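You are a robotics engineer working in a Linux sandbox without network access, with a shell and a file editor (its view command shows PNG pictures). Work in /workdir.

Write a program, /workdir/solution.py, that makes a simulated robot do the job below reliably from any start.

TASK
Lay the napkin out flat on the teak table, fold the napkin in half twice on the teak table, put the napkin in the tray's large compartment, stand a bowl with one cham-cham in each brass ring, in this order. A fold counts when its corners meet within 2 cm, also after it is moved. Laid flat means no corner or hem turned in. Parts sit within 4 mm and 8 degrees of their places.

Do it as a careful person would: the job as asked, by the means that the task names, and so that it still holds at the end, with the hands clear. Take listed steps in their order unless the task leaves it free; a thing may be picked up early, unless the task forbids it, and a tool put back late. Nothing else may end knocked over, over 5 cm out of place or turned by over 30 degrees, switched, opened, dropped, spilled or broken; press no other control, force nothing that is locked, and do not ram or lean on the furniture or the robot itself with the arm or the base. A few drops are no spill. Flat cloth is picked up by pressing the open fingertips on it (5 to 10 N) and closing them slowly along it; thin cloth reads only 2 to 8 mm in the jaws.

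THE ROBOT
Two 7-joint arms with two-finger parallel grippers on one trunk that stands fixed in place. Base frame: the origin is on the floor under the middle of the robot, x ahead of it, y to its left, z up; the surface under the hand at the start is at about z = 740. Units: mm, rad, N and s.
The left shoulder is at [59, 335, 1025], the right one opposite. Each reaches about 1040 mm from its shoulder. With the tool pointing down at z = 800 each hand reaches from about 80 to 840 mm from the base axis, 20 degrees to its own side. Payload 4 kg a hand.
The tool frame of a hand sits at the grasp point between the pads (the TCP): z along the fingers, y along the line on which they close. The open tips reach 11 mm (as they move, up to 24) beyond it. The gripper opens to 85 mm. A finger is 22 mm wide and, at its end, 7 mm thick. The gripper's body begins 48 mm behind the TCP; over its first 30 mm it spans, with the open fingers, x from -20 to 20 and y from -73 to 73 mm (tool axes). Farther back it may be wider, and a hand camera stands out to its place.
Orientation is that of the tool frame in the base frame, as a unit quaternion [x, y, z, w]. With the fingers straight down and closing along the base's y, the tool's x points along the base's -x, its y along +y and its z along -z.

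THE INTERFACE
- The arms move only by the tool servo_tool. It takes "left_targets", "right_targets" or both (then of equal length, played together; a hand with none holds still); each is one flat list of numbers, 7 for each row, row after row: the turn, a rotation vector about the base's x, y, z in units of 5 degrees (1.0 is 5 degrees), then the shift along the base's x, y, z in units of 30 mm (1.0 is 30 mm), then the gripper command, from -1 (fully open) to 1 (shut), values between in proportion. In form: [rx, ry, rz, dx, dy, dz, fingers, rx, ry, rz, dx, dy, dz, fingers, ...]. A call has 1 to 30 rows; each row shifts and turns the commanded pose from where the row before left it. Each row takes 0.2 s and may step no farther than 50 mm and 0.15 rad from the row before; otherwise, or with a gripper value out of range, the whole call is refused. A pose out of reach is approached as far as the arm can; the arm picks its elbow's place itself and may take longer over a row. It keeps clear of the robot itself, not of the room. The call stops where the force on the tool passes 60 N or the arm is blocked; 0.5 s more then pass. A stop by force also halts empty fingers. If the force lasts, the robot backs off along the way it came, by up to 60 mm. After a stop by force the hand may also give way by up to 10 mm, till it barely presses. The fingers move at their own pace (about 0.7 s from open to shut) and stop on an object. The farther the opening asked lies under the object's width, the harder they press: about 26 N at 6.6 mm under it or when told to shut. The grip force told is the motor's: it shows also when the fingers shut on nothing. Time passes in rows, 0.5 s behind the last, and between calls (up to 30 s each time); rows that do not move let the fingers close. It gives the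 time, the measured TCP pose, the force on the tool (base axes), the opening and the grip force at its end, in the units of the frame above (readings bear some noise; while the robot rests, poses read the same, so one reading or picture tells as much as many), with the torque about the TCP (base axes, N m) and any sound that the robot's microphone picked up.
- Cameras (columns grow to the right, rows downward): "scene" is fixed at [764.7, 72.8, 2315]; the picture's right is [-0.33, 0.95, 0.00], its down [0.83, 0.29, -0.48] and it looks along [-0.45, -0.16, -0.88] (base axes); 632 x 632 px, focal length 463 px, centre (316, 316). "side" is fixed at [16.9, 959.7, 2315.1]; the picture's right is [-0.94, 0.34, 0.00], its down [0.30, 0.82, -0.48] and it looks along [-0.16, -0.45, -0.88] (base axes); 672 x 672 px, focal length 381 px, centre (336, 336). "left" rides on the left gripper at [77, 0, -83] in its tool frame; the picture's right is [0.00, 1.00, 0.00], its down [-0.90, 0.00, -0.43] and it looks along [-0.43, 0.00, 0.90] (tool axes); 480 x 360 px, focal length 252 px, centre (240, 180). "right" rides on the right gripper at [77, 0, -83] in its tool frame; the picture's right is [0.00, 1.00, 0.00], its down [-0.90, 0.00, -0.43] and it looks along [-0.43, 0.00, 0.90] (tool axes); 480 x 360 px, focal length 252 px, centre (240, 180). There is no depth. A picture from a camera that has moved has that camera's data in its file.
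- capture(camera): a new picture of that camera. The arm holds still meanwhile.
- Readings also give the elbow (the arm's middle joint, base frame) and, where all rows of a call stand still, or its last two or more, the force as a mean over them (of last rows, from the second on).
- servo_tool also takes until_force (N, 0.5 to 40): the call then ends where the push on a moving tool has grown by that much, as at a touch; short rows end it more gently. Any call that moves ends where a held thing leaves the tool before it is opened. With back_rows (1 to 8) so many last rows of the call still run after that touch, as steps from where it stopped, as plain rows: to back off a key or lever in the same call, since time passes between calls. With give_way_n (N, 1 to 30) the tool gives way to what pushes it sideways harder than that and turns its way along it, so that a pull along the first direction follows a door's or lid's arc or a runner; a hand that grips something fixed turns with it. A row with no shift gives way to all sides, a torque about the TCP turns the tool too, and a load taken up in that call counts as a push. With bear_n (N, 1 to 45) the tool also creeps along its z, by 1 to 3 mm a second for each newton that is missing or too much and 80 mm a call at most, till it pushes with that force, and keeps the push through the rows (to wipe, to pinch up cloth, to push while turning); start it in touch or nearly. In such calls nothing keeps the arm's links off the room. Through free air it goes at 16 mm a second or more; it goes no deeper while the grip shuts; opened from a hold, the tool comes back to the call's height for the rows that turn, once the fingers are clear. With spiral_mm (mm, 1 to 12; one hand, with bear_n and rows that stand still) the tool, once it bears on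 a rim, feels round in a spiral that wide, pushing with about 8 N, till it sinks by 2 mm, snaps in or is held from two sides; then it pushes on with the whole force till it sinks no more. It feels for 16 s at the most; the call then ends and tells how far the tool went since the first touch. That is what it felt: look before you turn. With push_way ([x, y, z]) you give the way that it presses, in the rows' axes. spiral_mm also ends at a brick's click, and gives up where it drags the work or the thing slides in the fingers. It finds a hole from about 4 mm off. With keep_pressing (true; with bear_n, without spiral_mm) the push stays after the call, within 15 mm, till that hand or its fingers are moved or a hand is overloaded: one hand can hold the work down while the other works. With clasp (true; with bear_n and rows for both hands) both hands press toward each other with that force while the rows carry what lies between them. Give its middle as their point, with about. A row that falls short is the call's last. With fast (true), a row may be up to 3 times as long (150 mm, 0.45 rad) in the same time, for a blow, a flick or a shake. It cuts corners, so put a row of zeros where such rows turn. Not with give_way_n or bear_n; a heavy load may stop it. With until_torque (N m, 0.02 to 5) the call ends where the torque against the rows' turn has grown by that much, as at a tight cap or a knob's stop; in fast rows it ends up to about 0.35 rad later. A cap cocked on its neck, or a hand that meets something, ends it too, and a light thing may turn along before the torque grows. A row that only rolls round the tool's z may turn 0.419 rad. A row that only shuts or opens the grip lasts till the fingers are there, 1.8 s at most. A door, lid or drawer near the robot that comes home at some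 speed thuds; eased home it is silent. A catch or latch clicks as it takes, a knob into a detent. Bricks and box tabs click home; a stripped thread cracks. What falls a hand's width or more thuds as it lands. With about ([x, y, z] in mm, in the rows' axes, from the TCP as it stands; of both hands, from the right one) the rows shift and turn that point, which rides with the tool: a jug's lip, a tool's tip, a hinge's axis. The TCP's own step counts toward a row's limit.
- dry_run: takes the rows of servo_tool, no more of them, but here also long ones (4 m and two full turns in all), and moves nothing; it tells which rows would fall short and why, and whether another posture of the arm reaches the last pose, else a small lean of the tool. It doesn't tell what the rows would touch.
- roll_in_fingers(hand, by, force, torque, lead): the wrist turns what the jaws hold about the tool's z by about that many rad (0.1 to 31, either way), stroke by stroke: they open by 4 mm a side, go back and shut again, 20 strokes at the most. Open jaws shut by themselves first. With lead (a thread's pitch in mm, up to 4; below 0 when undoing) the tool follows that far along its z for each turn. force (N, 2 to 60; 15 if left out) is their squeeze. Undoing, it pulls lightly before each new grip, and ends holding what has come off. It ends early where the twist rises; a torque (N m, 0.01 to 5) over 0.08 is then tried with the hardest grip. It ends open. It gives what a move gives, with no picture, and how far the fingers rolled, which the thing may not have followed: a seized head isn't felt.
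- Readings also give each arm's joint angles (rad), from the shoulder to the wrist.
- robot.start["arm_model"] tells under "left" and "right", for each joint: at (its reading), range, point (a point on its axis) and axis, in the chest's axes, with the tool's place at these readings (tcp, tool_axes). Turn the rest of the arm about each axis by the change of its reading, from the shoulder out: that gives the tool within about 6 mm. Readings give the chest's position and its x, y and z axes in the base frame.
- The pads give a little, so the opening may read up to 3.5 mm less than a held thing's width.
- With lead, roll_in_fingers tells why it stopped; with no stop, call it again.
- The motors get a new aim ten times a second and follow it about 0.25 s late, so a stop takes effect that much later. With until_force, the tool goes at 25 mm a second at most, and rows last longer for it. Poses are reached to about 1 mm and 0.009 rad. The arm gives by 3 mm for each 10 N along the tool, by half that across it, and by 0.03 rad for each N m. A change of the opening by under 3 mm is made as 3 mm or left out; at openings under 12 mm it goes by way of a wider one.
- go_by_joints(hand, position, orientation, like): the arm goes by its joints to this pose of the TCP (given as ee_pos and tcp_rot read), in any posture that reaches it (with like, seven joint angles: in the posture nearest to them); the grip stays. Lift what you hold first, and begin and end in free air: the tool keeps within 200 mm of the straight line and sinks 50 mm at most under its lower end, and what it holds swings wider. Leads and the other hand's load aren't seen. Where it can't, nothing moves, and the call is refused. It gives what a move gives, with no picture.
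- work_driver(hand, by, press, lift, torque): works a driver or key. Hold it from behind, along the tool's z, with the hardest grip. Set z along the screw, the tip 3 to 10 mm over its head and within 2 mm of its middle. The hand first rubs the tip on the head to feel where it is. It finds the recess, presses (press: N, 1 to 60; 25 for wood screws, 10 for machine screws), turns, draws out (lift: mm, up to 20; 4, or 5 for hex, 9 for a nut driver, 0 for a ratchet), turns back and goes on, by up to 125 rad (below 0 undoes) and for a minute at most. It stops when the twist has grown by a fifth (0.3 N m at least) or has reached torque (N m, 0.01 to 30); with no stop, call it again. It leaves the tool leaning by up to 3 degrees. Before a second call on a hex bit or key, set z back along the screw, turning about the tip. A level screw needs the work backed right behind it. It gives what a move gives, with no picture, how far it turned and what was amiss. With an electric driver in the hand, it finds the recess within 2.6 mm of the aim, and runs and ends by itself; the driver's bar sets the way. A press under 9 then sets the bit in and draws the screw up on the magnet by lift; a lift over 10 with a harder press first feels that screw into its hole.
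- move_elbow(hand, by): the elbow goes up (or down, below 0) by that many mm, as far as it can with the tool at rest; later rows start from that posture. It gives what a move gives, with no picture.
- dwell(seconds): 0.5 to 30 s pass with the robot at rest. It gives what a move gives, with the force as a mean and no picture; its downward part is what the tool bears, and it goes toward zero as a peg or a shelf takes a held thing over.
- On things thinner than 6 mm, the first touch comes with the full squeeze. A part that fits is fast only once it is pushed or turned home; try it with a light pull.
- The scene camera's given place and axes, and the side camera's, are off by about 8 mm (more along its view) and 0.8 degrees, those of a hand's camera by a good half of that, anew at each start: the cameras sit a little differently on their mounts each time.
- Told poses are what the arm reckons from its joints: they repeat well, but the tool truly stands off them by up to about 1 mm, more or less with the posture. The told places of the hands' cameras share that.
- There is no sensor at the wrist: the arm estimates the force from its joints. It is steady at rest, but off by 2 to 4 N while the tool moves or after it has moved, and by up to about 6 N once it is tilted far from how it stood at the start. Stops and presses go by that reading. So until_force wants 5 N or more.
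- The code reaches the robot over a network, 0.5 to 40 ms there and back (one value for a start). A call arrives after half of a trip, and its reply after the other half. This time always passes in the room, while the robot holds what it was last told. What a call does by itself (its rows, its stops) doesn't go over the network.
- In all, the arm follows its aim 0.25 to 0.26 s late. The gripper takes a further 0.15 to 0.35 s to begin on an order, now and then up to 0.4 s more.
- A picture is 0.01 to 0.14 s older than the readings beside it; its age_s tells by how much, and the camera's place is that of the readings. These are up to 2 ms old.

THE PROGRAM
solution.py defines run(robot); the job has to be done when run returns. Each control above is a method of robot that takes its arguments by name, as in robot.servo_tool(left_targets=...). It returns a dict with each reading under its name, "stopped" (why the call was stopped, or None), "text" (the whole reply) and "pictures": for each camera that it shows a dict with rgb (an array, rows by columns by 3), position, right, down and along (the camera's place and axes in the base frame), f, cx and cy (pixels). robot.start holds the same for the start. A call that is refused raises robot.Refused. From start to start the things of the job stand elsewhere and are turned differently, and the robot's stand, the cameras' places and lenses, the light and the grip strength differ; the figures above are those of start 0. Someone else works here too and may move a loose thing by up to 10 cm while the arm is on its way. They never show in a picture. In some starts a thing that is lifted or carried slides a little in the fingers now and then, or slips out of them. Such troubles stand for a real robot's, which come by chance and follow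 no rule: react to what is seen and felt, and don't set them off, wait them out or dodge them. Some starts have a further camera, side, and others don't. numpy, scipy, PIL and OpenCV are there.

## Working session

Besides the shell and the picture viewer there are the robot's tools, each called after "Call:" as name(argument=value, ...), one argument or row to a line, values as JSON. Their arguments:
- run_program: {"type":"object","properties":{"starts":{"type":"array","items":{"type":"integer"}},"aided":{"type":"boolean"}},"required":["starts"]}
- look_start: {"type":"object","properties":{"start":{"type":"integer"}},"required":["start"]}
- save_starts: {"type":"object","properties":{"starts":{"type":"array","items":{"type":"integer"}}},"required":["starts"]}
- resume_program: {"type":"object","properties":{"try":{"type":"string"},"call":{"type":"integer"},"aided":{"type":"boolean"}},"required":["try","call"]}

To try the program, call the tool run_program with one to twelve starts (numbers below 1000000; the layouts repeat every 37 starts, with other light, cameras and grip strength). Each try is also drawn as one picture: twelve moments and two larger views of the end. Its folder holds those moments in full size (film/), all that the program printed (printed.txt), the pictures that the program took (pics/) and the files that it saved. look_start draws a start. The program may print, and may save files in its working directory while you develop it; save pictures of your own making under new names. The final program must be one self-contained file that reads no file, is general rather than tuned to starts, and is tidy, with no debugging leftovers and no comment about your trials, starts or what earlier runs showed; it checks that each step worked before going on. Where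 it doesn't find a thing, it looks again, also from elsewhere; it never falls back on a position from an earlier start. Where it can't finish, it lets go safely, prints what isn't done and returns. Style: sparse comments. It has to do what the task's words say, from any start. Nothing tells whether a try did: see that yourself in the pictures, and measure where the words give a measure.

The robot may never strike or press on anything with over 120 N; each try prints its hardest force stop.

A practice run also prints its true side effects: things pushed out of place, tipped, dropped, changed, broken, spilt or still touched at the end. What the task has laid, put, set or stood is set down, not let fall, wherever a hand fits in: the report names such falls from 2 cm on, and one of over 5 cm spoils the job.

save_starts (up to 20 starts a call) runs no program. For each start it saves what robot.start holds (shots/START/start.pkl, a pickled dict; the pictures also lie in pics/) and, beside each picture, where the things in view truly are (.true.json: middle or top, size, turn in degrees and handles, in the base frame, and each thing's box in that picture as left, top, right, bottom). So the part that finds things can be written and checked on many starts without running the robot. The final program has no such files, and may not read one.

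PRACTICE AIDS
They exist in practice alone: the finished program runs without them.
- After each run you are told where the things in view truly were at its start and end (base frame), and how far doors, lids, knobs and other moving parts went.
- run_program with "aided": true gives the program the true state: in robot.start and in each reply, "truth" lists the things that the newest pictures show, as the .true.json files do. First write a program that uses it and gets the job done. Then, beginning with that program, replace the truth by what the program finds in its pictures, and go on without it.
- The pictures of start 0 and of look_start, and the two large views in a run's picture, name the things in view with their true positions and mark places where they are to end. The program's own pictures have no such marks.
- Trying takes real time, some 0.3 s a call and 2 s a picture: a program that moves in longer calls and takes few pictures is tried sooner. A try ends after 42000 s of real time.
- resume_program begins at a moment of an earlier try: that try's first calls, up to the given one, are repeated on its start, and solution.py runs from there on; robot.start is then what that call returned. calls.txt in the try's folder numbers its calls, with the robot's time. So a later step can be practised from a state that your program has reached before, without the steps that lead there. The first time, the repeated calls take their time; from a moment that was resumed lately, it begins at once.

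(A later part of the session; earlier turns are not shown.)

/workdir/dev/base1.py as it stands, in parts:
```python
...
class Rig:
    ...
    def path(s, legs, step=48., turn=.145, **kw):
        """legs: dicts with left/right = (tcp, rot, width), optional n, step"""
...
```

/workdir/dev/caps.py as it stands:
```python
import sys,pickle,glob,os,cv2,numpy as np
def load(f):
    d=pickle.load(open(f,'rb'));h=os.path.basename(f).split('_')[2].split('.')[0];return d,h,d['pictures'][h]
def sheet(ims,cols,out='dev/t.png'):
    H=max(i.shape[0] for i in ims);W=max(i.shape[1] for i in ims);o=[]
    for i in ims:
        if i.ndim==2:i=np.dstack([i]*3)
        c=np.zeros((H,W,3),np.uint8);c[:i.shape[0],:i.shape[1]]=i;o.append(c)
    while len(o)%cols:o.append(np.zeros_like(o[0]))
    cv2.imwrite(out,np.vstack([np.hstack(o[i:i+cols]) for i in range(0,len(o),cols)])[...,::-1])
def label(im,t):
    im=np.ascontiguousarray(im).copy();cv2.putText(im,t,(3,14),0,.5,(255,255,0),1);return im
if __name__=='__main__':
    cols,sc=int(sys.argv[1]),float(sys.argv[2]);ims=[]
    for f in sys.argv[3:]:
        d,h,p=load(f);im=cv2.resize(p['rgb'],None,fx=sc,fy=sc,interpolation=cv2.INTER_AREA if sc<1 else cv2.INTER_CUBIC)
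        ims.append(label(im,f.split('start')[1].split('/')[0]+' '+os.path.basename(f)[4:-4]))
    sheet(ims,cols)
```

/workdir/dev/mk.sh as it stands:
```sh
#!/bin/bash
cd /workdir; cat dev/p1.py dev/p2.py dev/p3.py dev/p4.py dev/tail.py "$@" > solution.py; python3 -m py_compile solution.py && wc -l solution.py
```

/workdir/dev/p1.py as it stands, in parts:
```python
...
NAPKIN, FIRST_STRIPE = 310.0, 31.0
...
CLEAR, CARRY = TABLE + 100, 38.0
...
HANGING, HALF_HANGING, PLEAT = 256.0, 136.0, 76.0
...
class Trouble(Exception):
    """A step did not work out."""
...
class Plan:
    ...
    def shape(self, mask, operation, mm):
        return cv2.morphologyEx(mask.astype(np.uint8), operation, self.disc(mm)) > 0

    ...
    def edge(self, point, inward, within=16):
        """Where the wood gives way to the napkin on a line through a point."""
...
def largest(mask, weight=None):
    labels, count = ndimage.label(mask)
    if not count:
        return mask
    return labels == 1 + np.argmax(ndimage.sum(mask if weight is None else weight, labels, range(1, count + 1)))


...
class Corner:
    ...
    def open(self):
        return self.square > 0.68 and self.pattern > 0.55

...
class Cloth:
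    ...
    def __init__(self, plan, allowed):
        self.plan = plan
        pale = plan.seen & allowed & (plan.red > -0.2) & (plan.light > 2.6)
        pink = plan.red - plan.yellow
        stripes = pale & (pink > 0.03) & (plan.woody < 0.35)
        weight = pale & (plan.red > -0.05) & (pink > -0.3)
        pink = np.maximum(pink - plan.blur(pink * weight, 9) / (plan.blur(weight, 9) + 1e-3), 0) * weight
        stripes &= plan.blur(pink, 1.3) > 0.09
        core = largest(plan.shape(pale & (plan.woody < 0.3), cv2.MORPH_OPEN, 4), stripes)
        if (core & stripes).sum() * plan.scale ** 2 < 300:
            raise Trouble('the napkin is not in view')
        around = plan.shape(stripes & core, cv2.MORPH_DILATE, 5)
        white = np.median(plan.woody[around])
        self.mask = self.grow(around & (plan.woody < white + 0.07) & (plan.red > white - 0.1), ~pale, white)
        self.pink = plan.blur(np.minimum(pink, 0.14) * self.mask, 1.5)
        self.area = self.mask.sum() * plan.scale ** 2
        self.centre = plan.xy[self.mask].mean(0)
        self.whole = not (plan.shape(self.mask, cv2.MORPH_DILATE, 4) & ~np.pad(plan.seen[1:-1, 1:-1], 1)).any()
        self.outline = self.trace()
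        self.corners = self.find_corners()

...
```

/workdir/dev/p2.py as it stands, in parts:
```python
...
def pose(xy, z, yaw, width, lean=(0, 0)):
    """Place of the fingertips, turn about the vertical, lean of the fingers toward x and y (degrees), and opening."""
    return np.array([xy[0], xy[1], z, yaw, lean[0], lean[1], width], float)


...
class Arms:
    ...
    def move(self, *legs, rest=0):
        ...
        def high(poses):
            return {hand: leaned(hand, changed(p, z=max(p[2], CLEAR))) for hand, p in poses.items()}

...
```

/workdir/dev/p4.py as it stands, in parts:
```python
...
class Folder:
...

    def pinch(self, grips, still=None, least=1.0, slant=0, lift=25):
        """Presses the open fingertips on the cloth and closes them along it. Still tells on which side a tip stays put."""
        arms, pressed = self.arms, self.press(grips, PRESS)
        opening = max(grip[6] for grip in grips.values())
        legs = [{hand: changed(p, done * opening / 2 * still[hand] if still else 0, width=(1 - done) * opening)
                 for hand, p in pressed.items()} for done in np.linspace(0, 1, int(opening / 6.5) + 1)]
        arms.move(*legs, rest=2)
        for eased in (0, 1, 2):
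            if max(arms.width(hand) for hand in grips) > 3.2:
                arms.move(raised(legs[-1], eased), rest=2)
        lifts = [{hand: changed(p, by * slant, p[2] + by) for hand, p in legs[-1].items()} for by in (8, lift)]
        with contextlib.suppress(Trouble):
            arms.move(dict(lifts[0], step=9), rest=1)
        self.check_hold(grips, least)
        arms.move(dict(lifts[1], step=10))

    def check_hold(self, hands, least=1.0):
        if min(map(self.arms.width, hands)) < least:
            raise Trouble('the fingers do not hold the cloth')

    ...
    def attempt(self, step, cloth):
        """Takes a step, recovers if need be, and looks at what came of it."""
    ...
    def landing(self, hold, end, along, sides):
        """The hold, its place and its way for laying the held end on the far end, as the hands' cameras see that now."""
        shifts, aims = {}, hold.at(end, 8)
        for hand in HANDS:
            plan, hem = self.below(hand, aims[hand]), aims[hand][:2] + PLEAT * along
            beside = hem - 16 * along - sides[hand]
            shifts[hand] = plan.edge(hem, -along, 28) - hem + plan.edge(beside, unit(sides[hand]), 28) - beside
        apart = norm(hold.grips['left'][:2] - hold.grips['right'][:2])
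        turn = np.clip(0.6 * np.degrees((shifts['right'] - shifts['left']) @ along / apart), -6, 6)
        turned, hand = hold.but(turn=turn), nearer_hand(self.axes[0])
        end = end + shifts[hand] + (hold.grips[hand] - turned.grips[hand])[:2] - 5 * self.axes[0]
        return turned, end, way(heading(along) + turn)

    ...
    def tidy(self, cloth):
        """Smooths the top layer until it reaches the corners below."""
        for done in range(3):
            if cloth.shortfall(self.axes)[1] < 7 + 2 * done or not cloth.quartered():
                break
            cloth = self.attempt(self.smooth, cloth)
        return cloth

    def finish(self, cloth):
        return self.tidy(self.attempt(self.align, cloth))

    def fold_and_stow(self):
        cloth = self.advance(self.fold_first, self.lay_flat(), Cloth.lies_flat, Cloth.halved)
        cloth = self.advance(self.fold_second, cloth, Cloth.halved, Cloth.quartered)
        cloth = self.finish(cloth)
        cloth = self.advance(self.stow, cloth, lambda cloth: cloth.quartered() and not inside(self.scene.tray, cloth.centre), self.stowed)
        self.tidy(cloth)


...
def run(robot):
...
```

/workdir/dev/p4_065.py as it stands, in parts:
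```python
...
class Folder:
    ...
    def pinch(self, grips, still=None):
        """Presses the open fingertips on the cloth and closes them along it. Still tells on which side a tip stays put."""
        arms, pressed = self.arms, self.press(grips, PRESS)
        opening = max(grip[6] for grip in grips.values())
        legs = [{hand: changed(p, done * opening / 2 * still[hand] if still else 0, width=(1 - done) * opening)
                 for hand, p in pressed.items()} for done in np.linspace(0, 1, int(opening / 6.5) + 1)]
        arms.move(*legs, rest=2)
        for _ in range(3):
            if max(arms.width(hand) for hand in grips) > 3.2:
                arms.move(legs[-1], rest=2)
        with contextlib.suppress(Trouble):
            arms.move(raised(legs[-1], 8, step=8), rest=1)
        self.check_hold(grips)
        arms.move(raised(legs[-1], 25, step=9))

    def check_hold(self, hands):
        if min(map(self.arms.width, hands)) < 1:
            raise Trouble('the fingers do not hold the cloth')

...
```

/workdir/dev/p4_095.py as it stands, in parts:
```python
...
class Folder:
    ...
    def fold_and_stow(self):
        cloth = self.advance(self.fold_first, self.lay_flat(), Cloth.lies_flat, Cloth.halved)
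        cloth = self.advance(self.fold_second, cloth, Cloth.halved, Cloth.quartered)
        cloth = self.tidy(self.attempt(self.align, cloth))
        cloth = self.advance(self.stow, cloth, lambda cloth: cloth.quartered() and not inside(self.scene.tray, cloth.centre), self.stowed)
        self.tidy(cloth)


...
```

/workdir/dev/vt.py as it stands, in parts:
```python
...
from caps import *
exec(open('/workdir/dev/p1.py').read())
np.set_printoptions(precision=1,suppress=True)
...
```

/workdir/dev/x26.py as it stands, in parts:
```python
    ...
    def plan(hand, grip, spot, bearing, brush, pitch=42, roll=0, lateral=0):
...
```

```bash
cd /workdir; cat dev/p2.py; sed -n 1,175p dev/p3.py
```

```text
# ---------------------------------------------------------------- arms

def pose(xy, z, yaw, width, lean=(0, 0)):
    """Place of the fingertips, turn about the vertical, lean of the fingers toward x and y (degrees), and opening."""
    return np.array([xy[0], xy[1], z, yaw, lean[0], lean[1], width], float)


def changed(p, shift=(0, 0), z=None, width=None):
    return pose(p[:2] + shift, p[2] if z is None else z, p[3], p[6] if width is None else width, p[4:6])


def tool_frame(p):
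    turn = Rotation.from_rotvec(np.radians([p[5], -p[4], 0])) * Rotation.from_euler('z', p[3], degrees=True) * DOWN
    beyond = np.sqrt(57 ** 2 - (p[6] / 2 - 6.3) ** 2) - 32.7
    return p[:3] - beyond * turn.apply([0, 0, 1]), turn


def posture(hand, p):
    """Joint angles for a pose with the elbow up, or None where the pose is out of easy reach."""
    tcp, turn = tool_frame(p)
    fingers = turn.apply([0, 0, 1])
    wrist = tcp - WRIST * fingers - SHOULDER[hand]
    span = norm(wrist)
    if not 265 < span < 716:
        return None
    upper = np.arccos(wrist[2] / span) - np.arccos((UPPER_ARM ** 2 + span ** 2 - FOREARM ** 2) / (2 * UPPER_ARM * span))
    elbow = np.arccos((span ** 2 - UPPER_ARM ** 2 - FOREARM ** 2) / (2 * UPPER_ARM * FOREARM))
    bend = np.arccos(np.clip(np.append(np.sin(upper + elbow) * unit(wrist[:2]), np.cos(upper + elbow)) @ fingers, -1, 1))
    if bend > np.radians(107):
        return None
    swing, roll = SIDE[hand] * np.radians([heading(wrist), p[3] - heading(wrist)])
    return np.array([-swing, upper, 0, elbow, 0, bend, np.pi - roll])


def reaches(hand, p):
    return posture(hand, p) is not None


def leaned(hand, p, along=None, most=66):
    """The pose with the least extra lean that brings it into reach."""
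    along = unit(p[:2] - SHOULDER[hand][:2]) if along is None else along
    for lean in sorted(range(-most, most + 1, 2), key=abs):
        tried = pose(p, p[2], p[3], p[6], p[4:6] + lean * along)
        if reaches(hand, tried):
            return tried
    raise Trouble(f'a place is out of the {hand} hand\'s reach')


def yaws(hand, xy, yaw, period):
    """All turns of that kind that the wrist can take at this place."""
    outward = heading(np.asarray(xy[:2]) - SHOULDER[hand][:2])
    return [turn for turn in yaw % period + np.arange(-720, 720, period) if 12 < SIDE[hand] * (turn - outward) < 348]


def nearest(values, to):
    return min(values, key=lambda value: norm(value - to))


def view(hand, at, distance, yaw):
    """An open hand whose camera has this point in the clear part of its picture, as steeply as the arm allows."""
    outward = unit(at[:2] - SHOULDER[hand][:2])
    for lean in sorted(range(-30, 67, 3), key=abs):
        p = pose((0, 0), 0, yaw, OPEN, lean * outward - 10 * way(yaw))
        tcp, turn = tool_frame(p)
        p[:3] = at - turn.apply(CAMERA_AT + distance * np.array([-0.174, 0, 0.985])) - tcp
        if reaches(hand, p):
            return p
    raise Trouble(f'the {hand} camera cannot get a place into view')


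def aside(hand):
    return leaned(hand, pose((300, 620 * SIDE[hand]), 1030, 100 * SIDE[hand], OPEN))


def foremost(p):
    """How far ahead the hand's camera, fingers or wrist come."""
    tcp, turn = tool_frame(p)
    return tcp[0] + max(turn.apply([CAMERA_AT, (0, 45, 0), (0, -45, 0), (0, 0, -150), (0, 0, -WRIST)])[:, 0] + (32, 20, 20, 55, 55))


def gap_between(first, second):
    """Room between two upright hands, each taken as discs for its wrist, camera and knuckles."""
    radii = np.array([54, 42, 25, 25])
    discs = [p[:2] + np.array([(0, 0), -77 * way(p[3]), 38 * way(p[3] + 90), 38 * way(p[3] - 90)]) for p in (first, second)]
    return (np.linalg.norm(discs[0][:, None] - discs[1], axis=-1) - radii - radii[:, None]).min()


class Arms:
    """Both arms, moved through poses. A leg maps hands to poses; it may also give a step (mm) and a least count of rows."""

    def __init__(self, robot):
        self.robot, self.reading = robot, dict(robot.start)
        self.offsets = {hand: mount_offset(robot.start['pictures'][hand]) for hand in HANDS}
        self.pose = {hand: self.measured(hand, OPEN) for hand in HANDS}
        self.drift, self.wall = {}, np.inf

    def measured(self, hand, width):
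        turn, tcp = Rotation.from_quat(self.reading[hand + '_tcp_rot']), np.array(self.reading[hand + '_ee_pos'])
        fingers = turn.apply([0, 0, 1])
        p = pose((0, 0), 0, 0, width, np.degrees(np.arccos(np.clip(-fingers[2], -1, 1))) * unit(fingers[:2]))
        origin, unturned = tool_frame(p)
        yaw = np.degrees((turn * unturned.inv()).as_rotvec() @ -fingers)
        rough = heading(tcp - WRIST * fingers - SHOULDER[hand])
        rough += SIDE[hand] * (180 - np.degrees(self.reading[hand + '_joint angles'][6]))
        p[:4] = *(tcp - origin), yaw + 360 * round((rough - yaw) / 360)
        return p

    def width(self, hand):
        return self.reading[hand + '_grip_width']

    def force(self, hand):
        return np.array(self.reading[hand + '_ft_force'])

    def look(self, hand, past_fingers=False):
        return Shot(self.robot.capture(camera=hand)['pictures'][hand], self.offsets[hand], past_fingers)

    def move(self, *legs, rest=0):
        hands = [hand for hand in HANDS if any(hand in leg for leg in legs)]
        path = [{hand: self.pose[hand] for hand in hands}]
        for leg in legs:
            start = path[-1]
            change = {hand: leg.get(hand, start[hand]) - start[hand] for hand in hands}
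            shift = max(norm(tool_frame(start[hand] + change[hand])[0] - tool_frame(start[hand])[0]) for hand in hands)
            turn = max(abs(change[hand][3]) + norm(change[hand][4:6]) for hand in hands)
            count = int(np.ceil(max(leg.get('rows', 1), shift / leg.get('step', 43), turn / 8.4)))
            path += [{hand: start[hand] + change[hand] * (k + 1) / count for hand in hands} for k in range(count)]
        if any(foremost(p) > max(self.wall, foremost(path[0][hand])) for poses in path for hand, p in poses.items()):
            raise Trouble('a hand would come too near the wall')
        path += path[-1:] * rest
        for first in range(0, len(path) - 1, 30):
            self.play(path[first:first + 31])
        self.drift.update({hand: 0.7 * (self.reading[hand + '_ee_pos'] - tool_frame(p)[0]).clip(-5, 5)
                           for hand, p in path[-1].items() if rest and p[2] > CLOTH + 20})

    def play(self, path):
        rows = {}
        for hand in path[0]:
            frames = [tool_frame(poses[hand]) for poses in path]
            frames[0] = frames[0][0] + self.drift.pop(hand, 0), frames[0][1]
            rows[hand + '_targets'] = [
                float(value) for (here, turn), (there, new_turn), poses in zip(frames, frames[1:], path[1:])
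                for value in (*(new_turn * turn.inv()).as_rotvec(degrees=True) / 5, *(there - here) / 30,
                              np.clip(1 - 2 * poses[hand][6] / OPEN, -1, 1))]
        self.follow(path[-1], self.robot.servo_tool, **rows)

    def follow(self, targets, control, **arguments):
        try:
            self.reading.update(control(**arguments))
        except self.robot.Refused as refusal:
            raise Trouble(f'a move was refused: {refusal}') from None
        short = any(norm(tool_frame(p)[0] - self.reading[hand + '_ee_pos']) > 12 for hand, p in targets.items())
        if short or self.reading['stopped'] or 'out of reach' in self.reading['text']:
            self.pose.update({hand: self.measured(hand, p[6]) for hand, p in targets.items()})
            raise Trouble(self.reading['stopped'] or 'a hand fell short')
        self.pose.update(targets)

    def route(self, start, targets):
        """Legs along straight lines, leaning where the way leaves easy reach."""
        count = 1 + int(max(norm(p[:3] - start[hand][:3]) for hand, p in targets.items()) / 130)
        return [{hand: leaned(hand, start[hand] + (p - start[hand]) * (k + 1) / count) for hand, p in targets.items()}
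                for k in range(count)]

    def travel(self, targets):
        """Takes empty hands over all that is on the table. A hand with no target steps aside."""
        targets = {hand: targets.get(hand, aside(hand)) for hand in HANDS}

        def high(poses):
            return {hand: leaned(hand, changed(p, z=max(p[2], CLEAR))) for hand, p in poses.items()}

        if min(p[2] for p in self.pose.values()) < CLEAR - 1:
            self.move(high(self.pose))
        above = high(targets)
        try:
            self.move(*self.route(self.pose, above), rest=1)
            astray = [hand for hand in HANDS if abs(self.reading[hand + '_joint angles'][2]) > 1.5]
        except Trouble:
            astray = sorted(HANDS, key=lambda hand: SIDE[hand] * (self.pose[hand][1] - above[hand][1]))
        for hand in astray:
            tcp, turn = tool_frame(above[hand])
            self.drift.pop(hand, None)
            self.follow({hand: above[hand]}, self.robot.go_by_joints, hand=hand, position=tcp.tolist(),
                        orientation=turn.as_quat().tolist(), like=posture(hand, above[hand]).tolist())
        if astray or min(p[2] for p in targets.values()) < CLEAR:
            self.move(targets, rest=2)


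# ---------------------------------------------------------------- the table

class Scene:
    """What was last seen on the teak table."""

    def __init__(self, arms):
        self.arms = arms
        self.table = self.tray = self.plate = self.napkin = None
        self.bowls, self.shots, self.serving = [], [], False

    def look_pair(self, centre, spread, distance):
        self.arms.travel({hand: view(hand, np.array([centre[0], centre[1] + spread * side, TABLE]), distance, 90 * side)
                          for hand, side in SIDE.items()})
        return [self.arms.look(hand) for hand in HANDS]

    def look_at(self, hand, at, distance, yaw=None):
        """A plan of the level of this point, from a camera above it."""
        if yaw is None:
            yaw = nearest(yaws(hand, at, self.arms.pose[hand][3], 10), self.arms.pose[hand][3])
        self.arms.travel({hand: view(hand, at, distance, yaw)})
        return Plan([self.arms.look(hand)], at[2], at, 0.5 * distance, distance / 300)

    def look_wide(self, centre):
        self.shots += self.look_pair((np.clip(centre[0] - 60, 450, 640), np.clip(centre[1], -280, 330)), 300, 500)

    def find_top(self):
        """Looks down from above the table's middle, as far as that is known, until the middle stays where it is."""
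        first = [Shot(self.arms.robot.start['pictures'][hand], self.arms.offsets[hand]) for hand in HANDS]
        aim = None
        for blind in ((600, 0), (600, -250), (600, 300), (450, 0)):
            self.table = find_table(Plan(self.shots + first, TABLE, (600, 0), (500, 900), 4))
            centre = blind if self.table is None else self.table.mean(0)
            if aim is not None and norm(np.subtract(centre, aim)) < 90:
                return
            aim = centre
            self.look_wide(aim)
        if self.table is None:
            raise Trouble('the teak table cannot be found')

    def survey(self):
        self.shots = []
        for shift in ((0, 0), (-120, 50), (120, -50)):
            if self.table is None:
                self.find_top()
            else:
                self.look_wide(self.table.mean(0) + shift)
            self.arms.wall = self.table[1, 0] + 5
            near = self.table.mean(0) - (70, 0) + shift if self.napkin is None or any(shift) else self.napkin
            self.shots += self.look_pair(near, 95, 340)
            missing = self.take_stock()
            if not missing:
                return
        raise Trouble(f'{missing} cannot be found')

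    def take_stock(self):
        """Finds the things in the survey's shots; tells what is missing."""
        area = self.table.mean(0), (self.table[1] - self.table[0]) / 2 + 30, 1.5
        plan = Plan(self.shots, TRAY_RIM, *area)
        tray, plates = find_tray(plan, inside(self.table, plan.xy, 20)), find_dishes(plan, PLATE_RADIUS, inside(self.table, plan.xy, 30))
        if tray is None or not plates:
            return 'the tray' if plates else 'the plate'
        self.tray, self.plate = tray, plates[0]
        plan = Plan(self.shots, TABLE + BOWL_HEIGHT, *area)
        bowls = find_dishes(plan, BOWL_RADIUS, inside(self.table, plan.xy, 15) & ~plan.within(self.plate, 90))
        bowls = [bowl for bowl in bowls if self.serving or not inside(tray, bowl)]
        if len(bowls) < 2:
            return 'a bowl'
        self.bowls = bowls[:2]
        plan = Plan(self.shots, CLOTH, *area)
        try:
            self.napkin = Cloth(plan, self.off_dishes(plan)).centre
        except Trouble:
            return 'the napkin'

    def dishes(self):
        return [(self.plate, PLATE_RADIUS)] + [(bowl, BOWL_RADIUS) for bowl in self.bowls]

    def off_dishes(self, plan):
        return np.all([inside(self.table, plan.xy, -20)] + [~plan.within(c, radius + 6) for c, radius in self.dishes()], 0)

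    def disturbed(self, shots, cloth):
        """Whether a dish or the tray shows where there was none."""
        for z, radius, known in ((PLATE_RIM, PLATE_RADIUS, [self.plate]), (TABLE + BOWL_HEIGHT, BOWL_RADIUS, self.bowls)):
            plan = Plan(shots, z, self.napkin, 300, 1.5)
            allowed = inside(self.table, plan.xy, 20) & ~inside(self.tray, plan.xy) & (cloth.plan.at(cloth.mask, plan.xy) < 0.5)
            found = find_dishes(plan, radius, allowed & (radius == PLATE_RADIUS or ~plan.within(self.plate, 90)))
            if any(norm(nearest(known, centre) - centre) > 25 for centre in found):
                return True
        return (plan.teal & inside(self.table, plan.xy) & ~inside(self.tray, plan.xy, -25)).sum() * plan.scale ** 2 > 1500

    def look_at_napkin(self, shots=None):
        for distance in (340, 340, 440, 520, 340):
            if distance > 500:
                self.survey()
            shots = shots or self.look_pair(self.napkin, 0.28 * distance, distance)
            with contextlib.suppress(Trouble):
                plan = Plan(shots, CLOTH, self.napkin, 260, 1.0)
                cloth = Cloth(plan, self.off_dishes(plan))
                self.napkin = cloth.centre
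                if cloth.whole:
                    if self.disturbed(shots, cloth):
                        self.survey()
                    return cloth
            shots = None
        raise Trouble('the napkin cannot be seen whole')

    def floor(self, xy):
        if inside(self.tray, xy):
            return TRAY_FLOOR
        return PLATE_FLOOR if norm(xy - self.plate) < PLATE_RADIUS - 10 else TABLE

    def free(self, xy, margin):
        """Whether a place is this far from the table's edges, the dishes and the tray's walls."""
        low, high = self.tray
        compartment = np.array([(high[0] - TRAY_SIZE[1], low[1]), high])
        return (inside(self.table, xy, margin) and all(norm(xy - centre) > radius + margin for centre, radius in self.dishes())
                and (not inside(self.tray, xy, -margin) or inside(compartment, xy, margin + 6)))

    def free_spot(self, bowl, hands, near, leftmost=-np.inf):
        """The free place nearest to a point where these hands can stand and take this bowl."""
        spots = np.mgrid[tuple(slice(low + 65, high - 65, 10) for low, high in self.table.T)].reshape(2, -1).T
        good = ~inside(self.tray, spots, -70) & (spots[:, 1] > leftmost)
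        others = [dish for dish in self.dishes() if norm(dish[0] - bowl) > 30]
        for centre, radius in others + ([] if inside(self.tray, self.napkin) else [(self.napkin, 130)]):
            good &= np.linalg.norm(spots - centre, axis=1) > radius + BOWL_RADIUS + 25
        for hand in hands:
            good &= abs(np.linalg.norm(spots - SHOULDER[hand][:2], axis=1) - 485) < 205
        if not good.any():
            raise Trouble('there is no free place for a bowl')
        return nearest(spots[good], near)


def inside(box, xy, margin=0):
    return ((xy > box[0] + margin) & (xy < box[1] - margin)).all(-1)


def nearer_hand(xy):
    return 'left' if xy[1] > 0 else 'right'


# ---------------------------------------------------------------- bowls and sweets

class Server:
    """Moves the dishes and the cham-chams."""

    def __init__(self, scene):
        self.scene, self.arms = scene, scene.arms
        self.rings, self.taken_from = [], {}

    def find_bowl(self, hand, index, yaw=None):
        """Looks into a bowl and notes its place; tells how many cham-chams it holds."""
        bowls = self.scene.bowls
        for distance in (210, 380, 210):
            rim = self.scene.floor(bowls[index]) + BOWL_HEIGHT
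            plan = self.scene.look_at(hand, np.append(bowls[index], rim), distance, yaw)
            found = find_dishes(plan, BOWL_RADIUS, ~plan.within(bowls[1 - index], 50) & ~plan.within(self.scene.plate, 70))
            if found:
                moved, bowls[index] = norm(found[0] - bowls[index]), found[0]
                if moved < 25 and distance < 300:
                    plan = Plan(plan.shots, rim - 14, found[0], 60, 0.8)
                    return len(find_sweets(plan, plan.within(found[0], 19)))
        raise Trouble('a bowl is not where it was')

    def find_loose_sweet(self):
        """The hand for a cham-cham that is in no bowl, its centre and its heading."""
        scene = self.scene

        def loose(plan):
            allowed = [inside(scene.table, plan.xy)] + [~plan.within(bowl, BOWL_RADIUS + 8) for bowl in scene.bowls]
            return find_sweets(plan, np.all(allowed, 0))

        def places():
            yield scene.plate
```

```bash
cd /workdir; cp dev/p4.py dev/p4_111.py; cp dev/p1.py dev/p1_111.py; cp dev/p2.py dev/p2_111.py
python3 - <<'E'
import re
def sub(f, a, b):
    s = open(f).read(); assert s.count(a) == 1, (f, a, s.count(a)); open(f, 'w').write(s.replace(a, b))
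sub('dev/p4.py', "aims[hand][:2] + PLEAT * along\n", "aims[hand][:2] + PLEAT * along\n")
sub('dev/p4.py', "beside = hem - 16 * along - sides[hand]\n            shifts[hand] = plan.edge(hem, -along, 28) - hem +", "beside = hem - 22 * along - sides[hand]\n            shifts[hand] = plan.edge(hem - 6 * along, -along, 28) - hem +")
sub('dev/p4.py', "[:2] - 5 * self.axes[0]", "[:2] + self.axes[0]")
sub('dev/p4.py', """    def finish(self, cloth):
        return self.tidy(self.attempt(self.align, cloth))

""", "")
sub('dev/p4.py', "cloth = self.finish(cloth)", "cloth = self.tidy(self.attempt(self.align, cloth))")
sub('dev/p4.py', "still=None, least=1.0, slant=0", "still=None, slant=0")
sub('dev/p4.py', "self.check_hold(grips, least)", "self.check_hold(grips)")
sub('dev/p4.py', "def check_hold(self, hands, least=1.0):\n        if min(map(self.arms.width, hands)) < least:", "def check_hold(self, hands):\n        if min(map(self.arms.width, hands)) < 1.0:")
sub('dev/p1.py', "core = largest(plan.shape(pale & (plan.woody < 0.3), cv2.MORPH_OPEN, 4), stripes)", "core = plan.shape(pale & (plan.woody < 0.3), cv2.MORPH_OPEN, 4)\n        core = largest(core, stripes & plan.shape(core, cv2.MORPH_OPEN, 14))")
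sub('dev/p1.py', "        self.centre = plan.xy[self.mask].mean(0)\n", "        if self.area < 0.06 * NAPKIN ** 2:\n            raise Trouble('the napkin is not in view')\n        self.centre = plan.xy[self.mask].mean(0)\n")
sub('dev/p2.py', "            self.move(high(self.pose))\n", "            with contextlib.suppress(Trouble):\n                self.move(high(self.pose))\n            if min(p[2] for p in self.pose.values()) < CLEAR - 40:\n                self.move(high(self.pose))\n")
E
grep -n "pinch(" dev/p4.py; grep -n "plan.edge(hem" dev/p4.py
cat > dev/final.sh <<'E'
#!/bin/bash
cd /workdir; cat dev/p1.py dev/p2.py dev/p3.py dev/p4.py > solution.py; python3 -m py_compile solution.py && wc -l solution.py; python3 -m pyflakes solution.py 2>/dev/null
E
chmod +x dev/final.sh; dev/final.sh
```

```text
172:    def pinch(self, grips, still=None, slant=0, lift=25):
222:        self.pinch(grips, {hand: way(grip[3] + 90 * SIDE[hand]) for hand, grip in grips.items()})
415:        self.pinch(grips, lift=12)
447:        self.pinch(grips, dict.fromkeys(HANDS, along), slant=0.5 * along)
508:        self.pinch({'right': grip}, {'right': across})
428:            shifts[hand] = plan.edge(hem - 6 * along, -along, 28) - hem + plan.edge(beside, unit(sides[hand]), 28) - beside
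1578 solution.py
```

Call:
run_program(
  starts=[962,965,970],
)

```text
start 962: the program ran to its end; ended at 573 s after 309 calls; force stops 0; side effects: none; picture: runs/112_start962/film.png
truly, at the start (base frame, mm): napkin middle [503.0, -54.0, 763.0], its own corners [[580.0, -128.0, 741.0], [569.0, -22.0, 741.0], [517.0, 51.0, 741.0], [397.0, -135.0, 741.0]], 28% lying open; teak table top [633.0, -42.0, 740.0], turned 90.0 degrees; tray's large compartment top [584.0, -350.0, 744.0], turned 90.0 degrees; steel katori bowl middle [538.0, 360.0, 754.0], turned -87.0 degrees; coconut cham-cham middle [681.0, 274.0, 755.0], turned 168.0 degrees; steel katori bowl middle [400.0, 164.0, 754.0], turned -166.0 degrees; coconut cham-cham middle [670.0, 220.0, 755.0], turned 168.0 degrees; sweets plate middle [675.0, 247.0, 748.0], turned 78.0 degrees; teal tray middle [533.0, -350.0, 749.0], turned -90.0 degrees; large brass crown middle [555.0, 555.0, 747.0], turned -90.0 degrees
truly, at the end (base frame, mm): napkin middle [589.0, -334.0, 748.0], its own corners [[533.0, -259.0, 747.0], [536.0, -248.0, 752.0], [536.0, -251.0, 772.0], [538.0, -261.0, 744.0]], 26% lying open; teak table top [633.0, -42.0, 740.0], turned 90.0 degrees; tray's large compartment top [584.0, -350.0, 744.0], turned 90.0 degrees; steel katori bowl middle [430.0, -400.0, 758.0], turned -88.0 degrees; coconut cham-cham middle [431.0, -400.0, 758.0], turned 167.0 degrees; steel katori bowl middle [429.0, -299.0, 758.0], turned -166.0 degrees; coconut cham-cham middle [429.0, -300.0, 758.0], turned 168.0 degrees; burner body middle [555.0, 675.0, 754.0], turned -90.0 degrees; large brass crown middle [555.0, 555.0, 747.0], turned -90.0 degrees

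start 965: the program ran to its end; ended at 352 s after 201 calls; force stops 0; side effects: none; picture: runs/112_start965/film.png
truly, at the start (base frame, mm): napkin middle [395.0, 90.0, 767.0], its own corners [[482.0, 33.0, 741.0], [439.0, 132.0, 742.0], [392.0, 205.0, 741.0], [290.0, 13.0, 741.0]], 26% lying open; teak table top [483.0, 8.0, 740.0], turned 90.0 degrees; tray's large compartment top [434.0, -300.0, 744.0], turned 90.0 degrees; steel katori bowl middle [268.0, 447.0, 754.0], turned 66.0 degrees; coconut cham-cham middle [456.0, 315.0, 755.0], turned -176.0 degrees; steel katori bowl middle [279.0, 324.0, 754.0], turned 40.0 degrees; coconut cham-cham middle [460.0, 260.0, 755.0], turned -176.0 degrees; teal tray middle [383.0, -300.0, 749.0], turned -90.0 degrees; sweets plate middle [458.0, 287.0, 748.0], turned 94.0 degrees
truly, at the end (base frame, mm): napkin middle [436.0, -301.0, 747.0], its own corners [[513.0, -230.0, 746.0], [506.0, -233.0, 745.0], [505.0, -226.0, 753.0], [506.0, -224.0, 746.0]], 26% lying open; teak table top [483.0, 8.0, 740.0], turned 90.0 degrees; tray's large compartment top [434.0, -300.0, 744.0], turned 90.0 degrees; steel katori bowl middle [280.0, -350.0, 758.0], turned 66.0 degrees; coconut cham-cham middle [282.0, -350.0, 758.0], turned -173.0 degrees; steel katori bowl middle [280.0, -249.0, 758.0], turned 46.0 degrees; coconut cham-cham middle [281.0, -249.0, 758.0], turned -158.0 degrees; large brass crown middle [405.0, 605.0, 747.0], turned -90.0 degrees; burner body middle [405.0, 725.0, 754.0], turned -90.0 degrees; chrome bezel middle [515.0, 572.0, 743.0], turned -90.0 degrees; blue spill dish middle [552.0, 700.0, 747.0], turned -90.0 degrees; stove knob middle [605.0, 575.0, 751.0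], turned -55.0 degrees; table stove middle [485.0, 910.0, 775.0], turned -90.0 degrees; teal tray middle [383.0, -300.0, 749.0], turned -90.0 degrees

start 970: the program ran to its end; ended at 458 s after 256 calls; force stops 0; side effects: none; picture: runs/112_start970/film.png
truly, at the start (base frame, mm): napkin middle [493.0, -19.0, 763.0], its own corners [[574.0, -83.0, 741.0], [544.0, 11.0, 741.0], [493.0, 68.0, 741.0], [402.0, -107.0, 741.0]], 25% lying open; teak table top [583.0, -92.0, 740.0], turned 90.0 degrees; tray's large compartment top [534.0, -400.0, 744.0], turned 90.0 degrees; steel katori bowl middle [356.0, 299.0, 754.0], turned -138.0 degrees; coconut cham-cham middle [521.0, 174.0, 755.0], turned 168.0 degrees; steel katori bowl middle [492.0, 327.0, 754.0], turned 74.0 degrees; coconut cham-cham middle [510.0, 120.0, 755.0], turned 168.0 degrees; sweets plate middle [516.0, 147.0, 748.0], turned 78.0 degrees; teal tray middle [483.0, -400.0, 749.0], turned -90.0 degrees; chrome bezel middle [615.0, 472.0, 743.0], turned -90.0 degrees; large brass crown middle [505.0, 505.0, 747.0], turned -90.0 degrees; stove knob middle [705.0, 475.0, 751.0], turned -55.0 degrees
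truly, at the end (base frame, mm): napkin middle [537.0, -380.0, 747.0], its own corners [[481.0, -302.0, 768.0], [484.0, -298.0, 745.0], [487.0, -298.0, 747.0], [495.0, -294.0, 771.0]], 26% lying open; teak table top [583.0, -92.0, 740.0], turned 90.0 degrees; tray's large compartment top [534.0, -400.0, 744.0], turned 90.0 degrees; steel katori bowl middle [381.0, -350.0, 758.0], turned -139.0 degrees; coconut cham-cham middle [380.0, -350.0, 758.0], turned 167.0 degrees; steel katori bowl middle [379.0, -450.0, 758.0], turned 72.0 degrees; coconut cham-cham middle [380.0, -450.0, 758.0], turned 166.0 degrees; burner body middle [505.0, 625.0, 754.0], turned -90.0 degrees; large brass crown middle [505.0, 505.0, 747.0], turned -90.0 degrees; teal tray middle [483.0, -400.0, 749.0], turned -90.0 degrees; table stove middle [585.0, 810.0, 775.0], turned -90.0 degrees
```

```bash
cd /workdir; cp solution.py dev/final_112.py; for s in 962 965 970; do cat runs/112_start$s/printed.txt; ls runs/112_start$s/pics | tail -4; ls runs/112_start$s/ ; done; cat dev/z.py
```

```text
350_right.json
350_right.png
353_right.json
353_right.png
calls.txt
film
film.png
pics
printed.txt
solution.py
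231_right.json
231_right.png
233_right.json
233_right.png
calls.txt
film
film.png
pics
printed.txt
solution.py
291_right.json
291_right.png
294_right.json
294_right.png
calls.txt
film
film.png
pics
printed.txt
solution.py
import sys,os,cv2,numpy as np
sys.path.insert(0,'/workdir/dev')
from caps import *
# z.py cols scale x0 y0 x1 y1 caps...: brightened crops
cols,sc=int(sys.argv[1]),float(sys.argv[2]);x0,y0,x1,y1=map(int,sys.argv[3:7]);ims=[]
for f in sys.argv[7:]:
    d,h,p=load(f);im=p['rgb'][y0:y1,x0:x1].astype('f');im=(255*np.clip(im/np.percentile(im,99.5),0,1)**.65).astype('u1')
    ims.append(label(cv2.resize(im,None,fx=sc,fy=sc,interpolation=cv2.INTER_CUBIC),f.split('runs/')[1][:3]+' '+f.split('start')[1][:3]+' '+os.path.basename(f)[4:-5]))
sheet(ims,cols)
```

View /workdir/runs/112_start970/film.png

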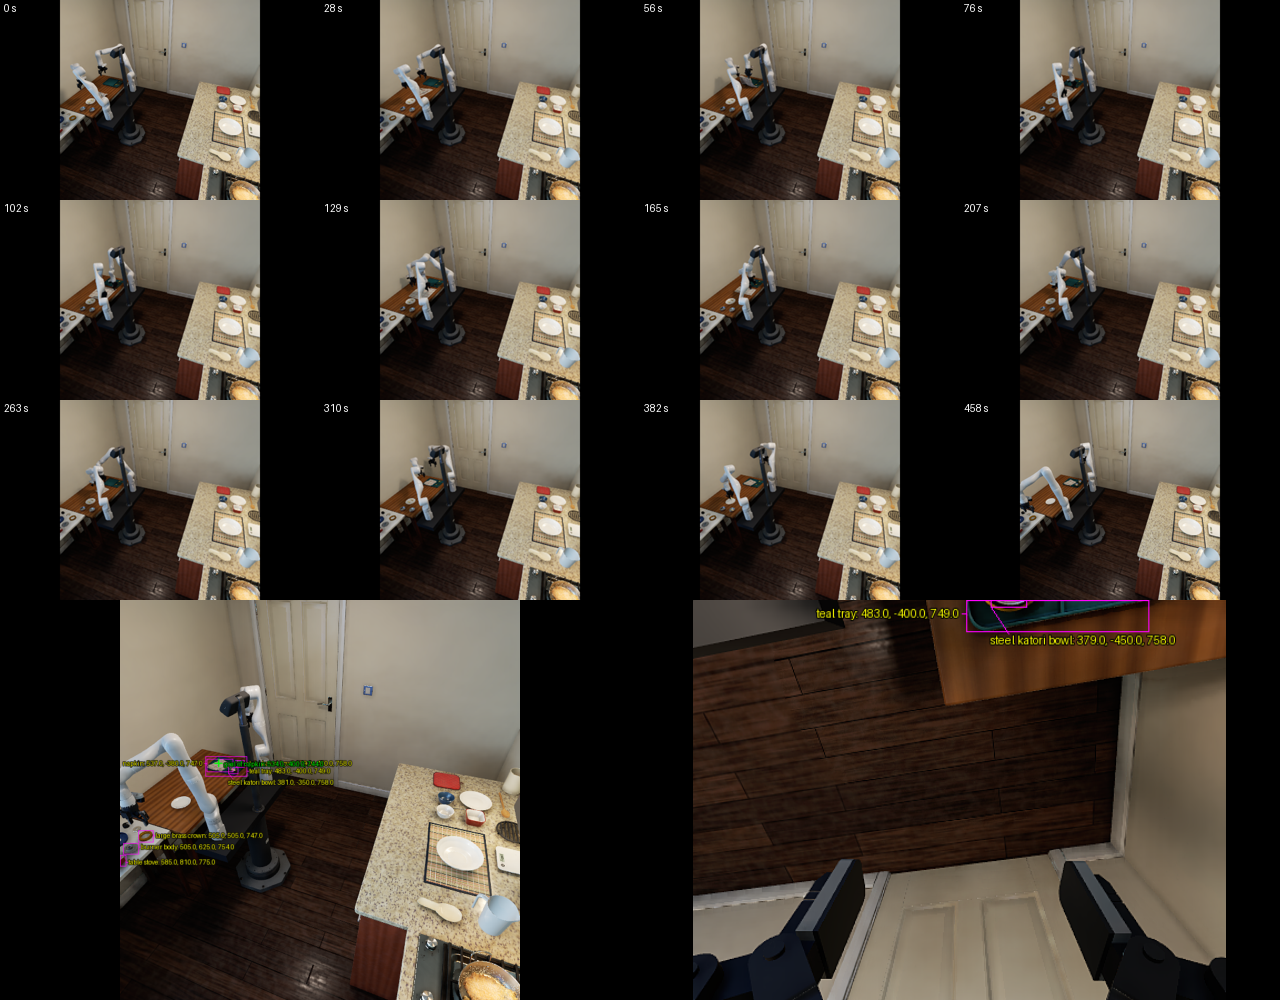

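```bash
cd /workdir; cat dev/caps.py | head -30; for s in 970 962; do ls runs/112_start$s/pics/*.png | xargs -n1 basename | sed 's/.png//' | tr '\n' ' '; echo; done; head -5 runs/112_start970/calls.txt
cat > dev/pv.py <<'E'
import sys,cv2,numpy as np,glob,os
sys.path.insert(0,'/workdir/dev')
from caps import *
# pv.py cols scale run from to [hand]
cols,sc=int(sys.argv[1]),float(sys.argv[2]);ims=[]
for spec in sys.argv[3:]:
    run,a,b,*h=spec.split(':')
    for f in sorted(glob.glob(f'/workdir/runs/{run}/pics/*.png')):
        n=os.path.basename(f)
        if int(a)<=int(n[:3])<=int(b) and ('left' in n or 'right' in n) and (not h or h[0] in n):
            im=cv2.imread(f)[...,::-1].astype('f');im=(255*np.clip(im/np.percentile(im,99.5),0,1)**.75).astype('u1')
            ims.append(label(cv2.resize(im,None,fx=sc,fy=sc,interpolation=cv2.INTER_AREA),run[-3:]+' '+n[:-4]))
sheet(ims,cols)
E
```

```text
import sys,pickle,glob,os,cv2,numpy as np
def load(f):
    d=pickle.load(open(f,'rb'));h=os.path.basename(f).split('_')[2].split('.')[0];return d,h,d['pictures'][h]
def sheet(ims,cols,out='dev/t.png'):
    H=max(i.shape[0] for i in ims);W=max(i.shape[1] for i in ims);o=[]
    for i in ims:
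        if i.ndim==2:i=np.dstack([i]*3)
        c=np.zeros((H,W,3),np.uint8);c[:i.shape[0],:i.shape[1]]=i;o.append(c)
    while len(o)%cols:o.append(np.zeros_like(o[0]))
    cv2.imwrite(out,np.vstack([np.hstack(o[i:i+cols]) for i in range(0,len(o),cols)])[...,::-1])
def label(im,t):
    im=np.ascontiguousarray(im).copy();cv2.putText(im,t,(3,14),0,.5,(255,255,0),1);return im
if __name__=='__main__':
    cols,sc=int(sys.argv[1]),float(sys.argv[2]);ims=[]
    for f in sys.argv[3:]:
        d,h,p=load(f);im=cv2.resize(p['rgb'],None,fx=sc,fy=sc,interpolation=cv2.INTER_AREA if sc<1 else cv2.INTER_CUBIC)
        ims.append(label(im,f.split('start')[1].split('/')[0]+' '+os.path.basename(f)[4:-4]))
    sheet(ims,cols)
000_left 000_right 000_scene 000_side 002_left 003_right 006_left 007_right 009_left 010_right 020_left 021_right 047_left 048_right 072_left 073_right 085_left 086_right 089_left 090_right 105_left 106_right 109_left 110_right 121_left 122_right 146_left 147_right 156_left 157_right 164_left 165_right 168_right 187_left 188_right 195_left 196_right 203_left 204_right 206_left 207_right 209_left 210_right 212_left 215_left 218_left 225_left 232_left 234_left 236_left 239_left 247_left 253_left 255_right 257_right 263_right 265_right 267_right 272_right 275_right 280_right 282_right 284_right 289_right 291_right 294_right 
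000_left 000_right 000_scene 000_side 002_left 003_right 006_left 007_right 017_left 018_right 044_left 045_right 069_left 070_right 093_left 094_right 115_left 116_right 118_left 119_right 134_left 135_right 137_left 138_right 149_left 150_right 173_left 174_right 183_left 184_right 191_left 192_right 199_left 200_right 207_left 208_right 210_right 225_left 226_right 233_left 234_right 241_left 242_right 249_left 250_right 252_left 253_right 255_left 256_right 258_left 260_left 263_left 271_left 277_left 279_left 281_left 284_left 292_left 298_left 300_right 302_left 308_left 310_left 315_left 317_right 322_right 324_right 326_right 332_right 334_right 339_right 341_right 343_right 348_right 350_right 353_right 
1 3.8 s servo_tool
2 3.8 s capture
3 3.8 s capture
4 6.0 s servo_tool
5 6.0 s capture
```

```bash
cd /workdir; python3 dev/pv.py 4 0.8 112_start970:146:210:right 112_start962:173:256:right
```

```text
(no output)
```

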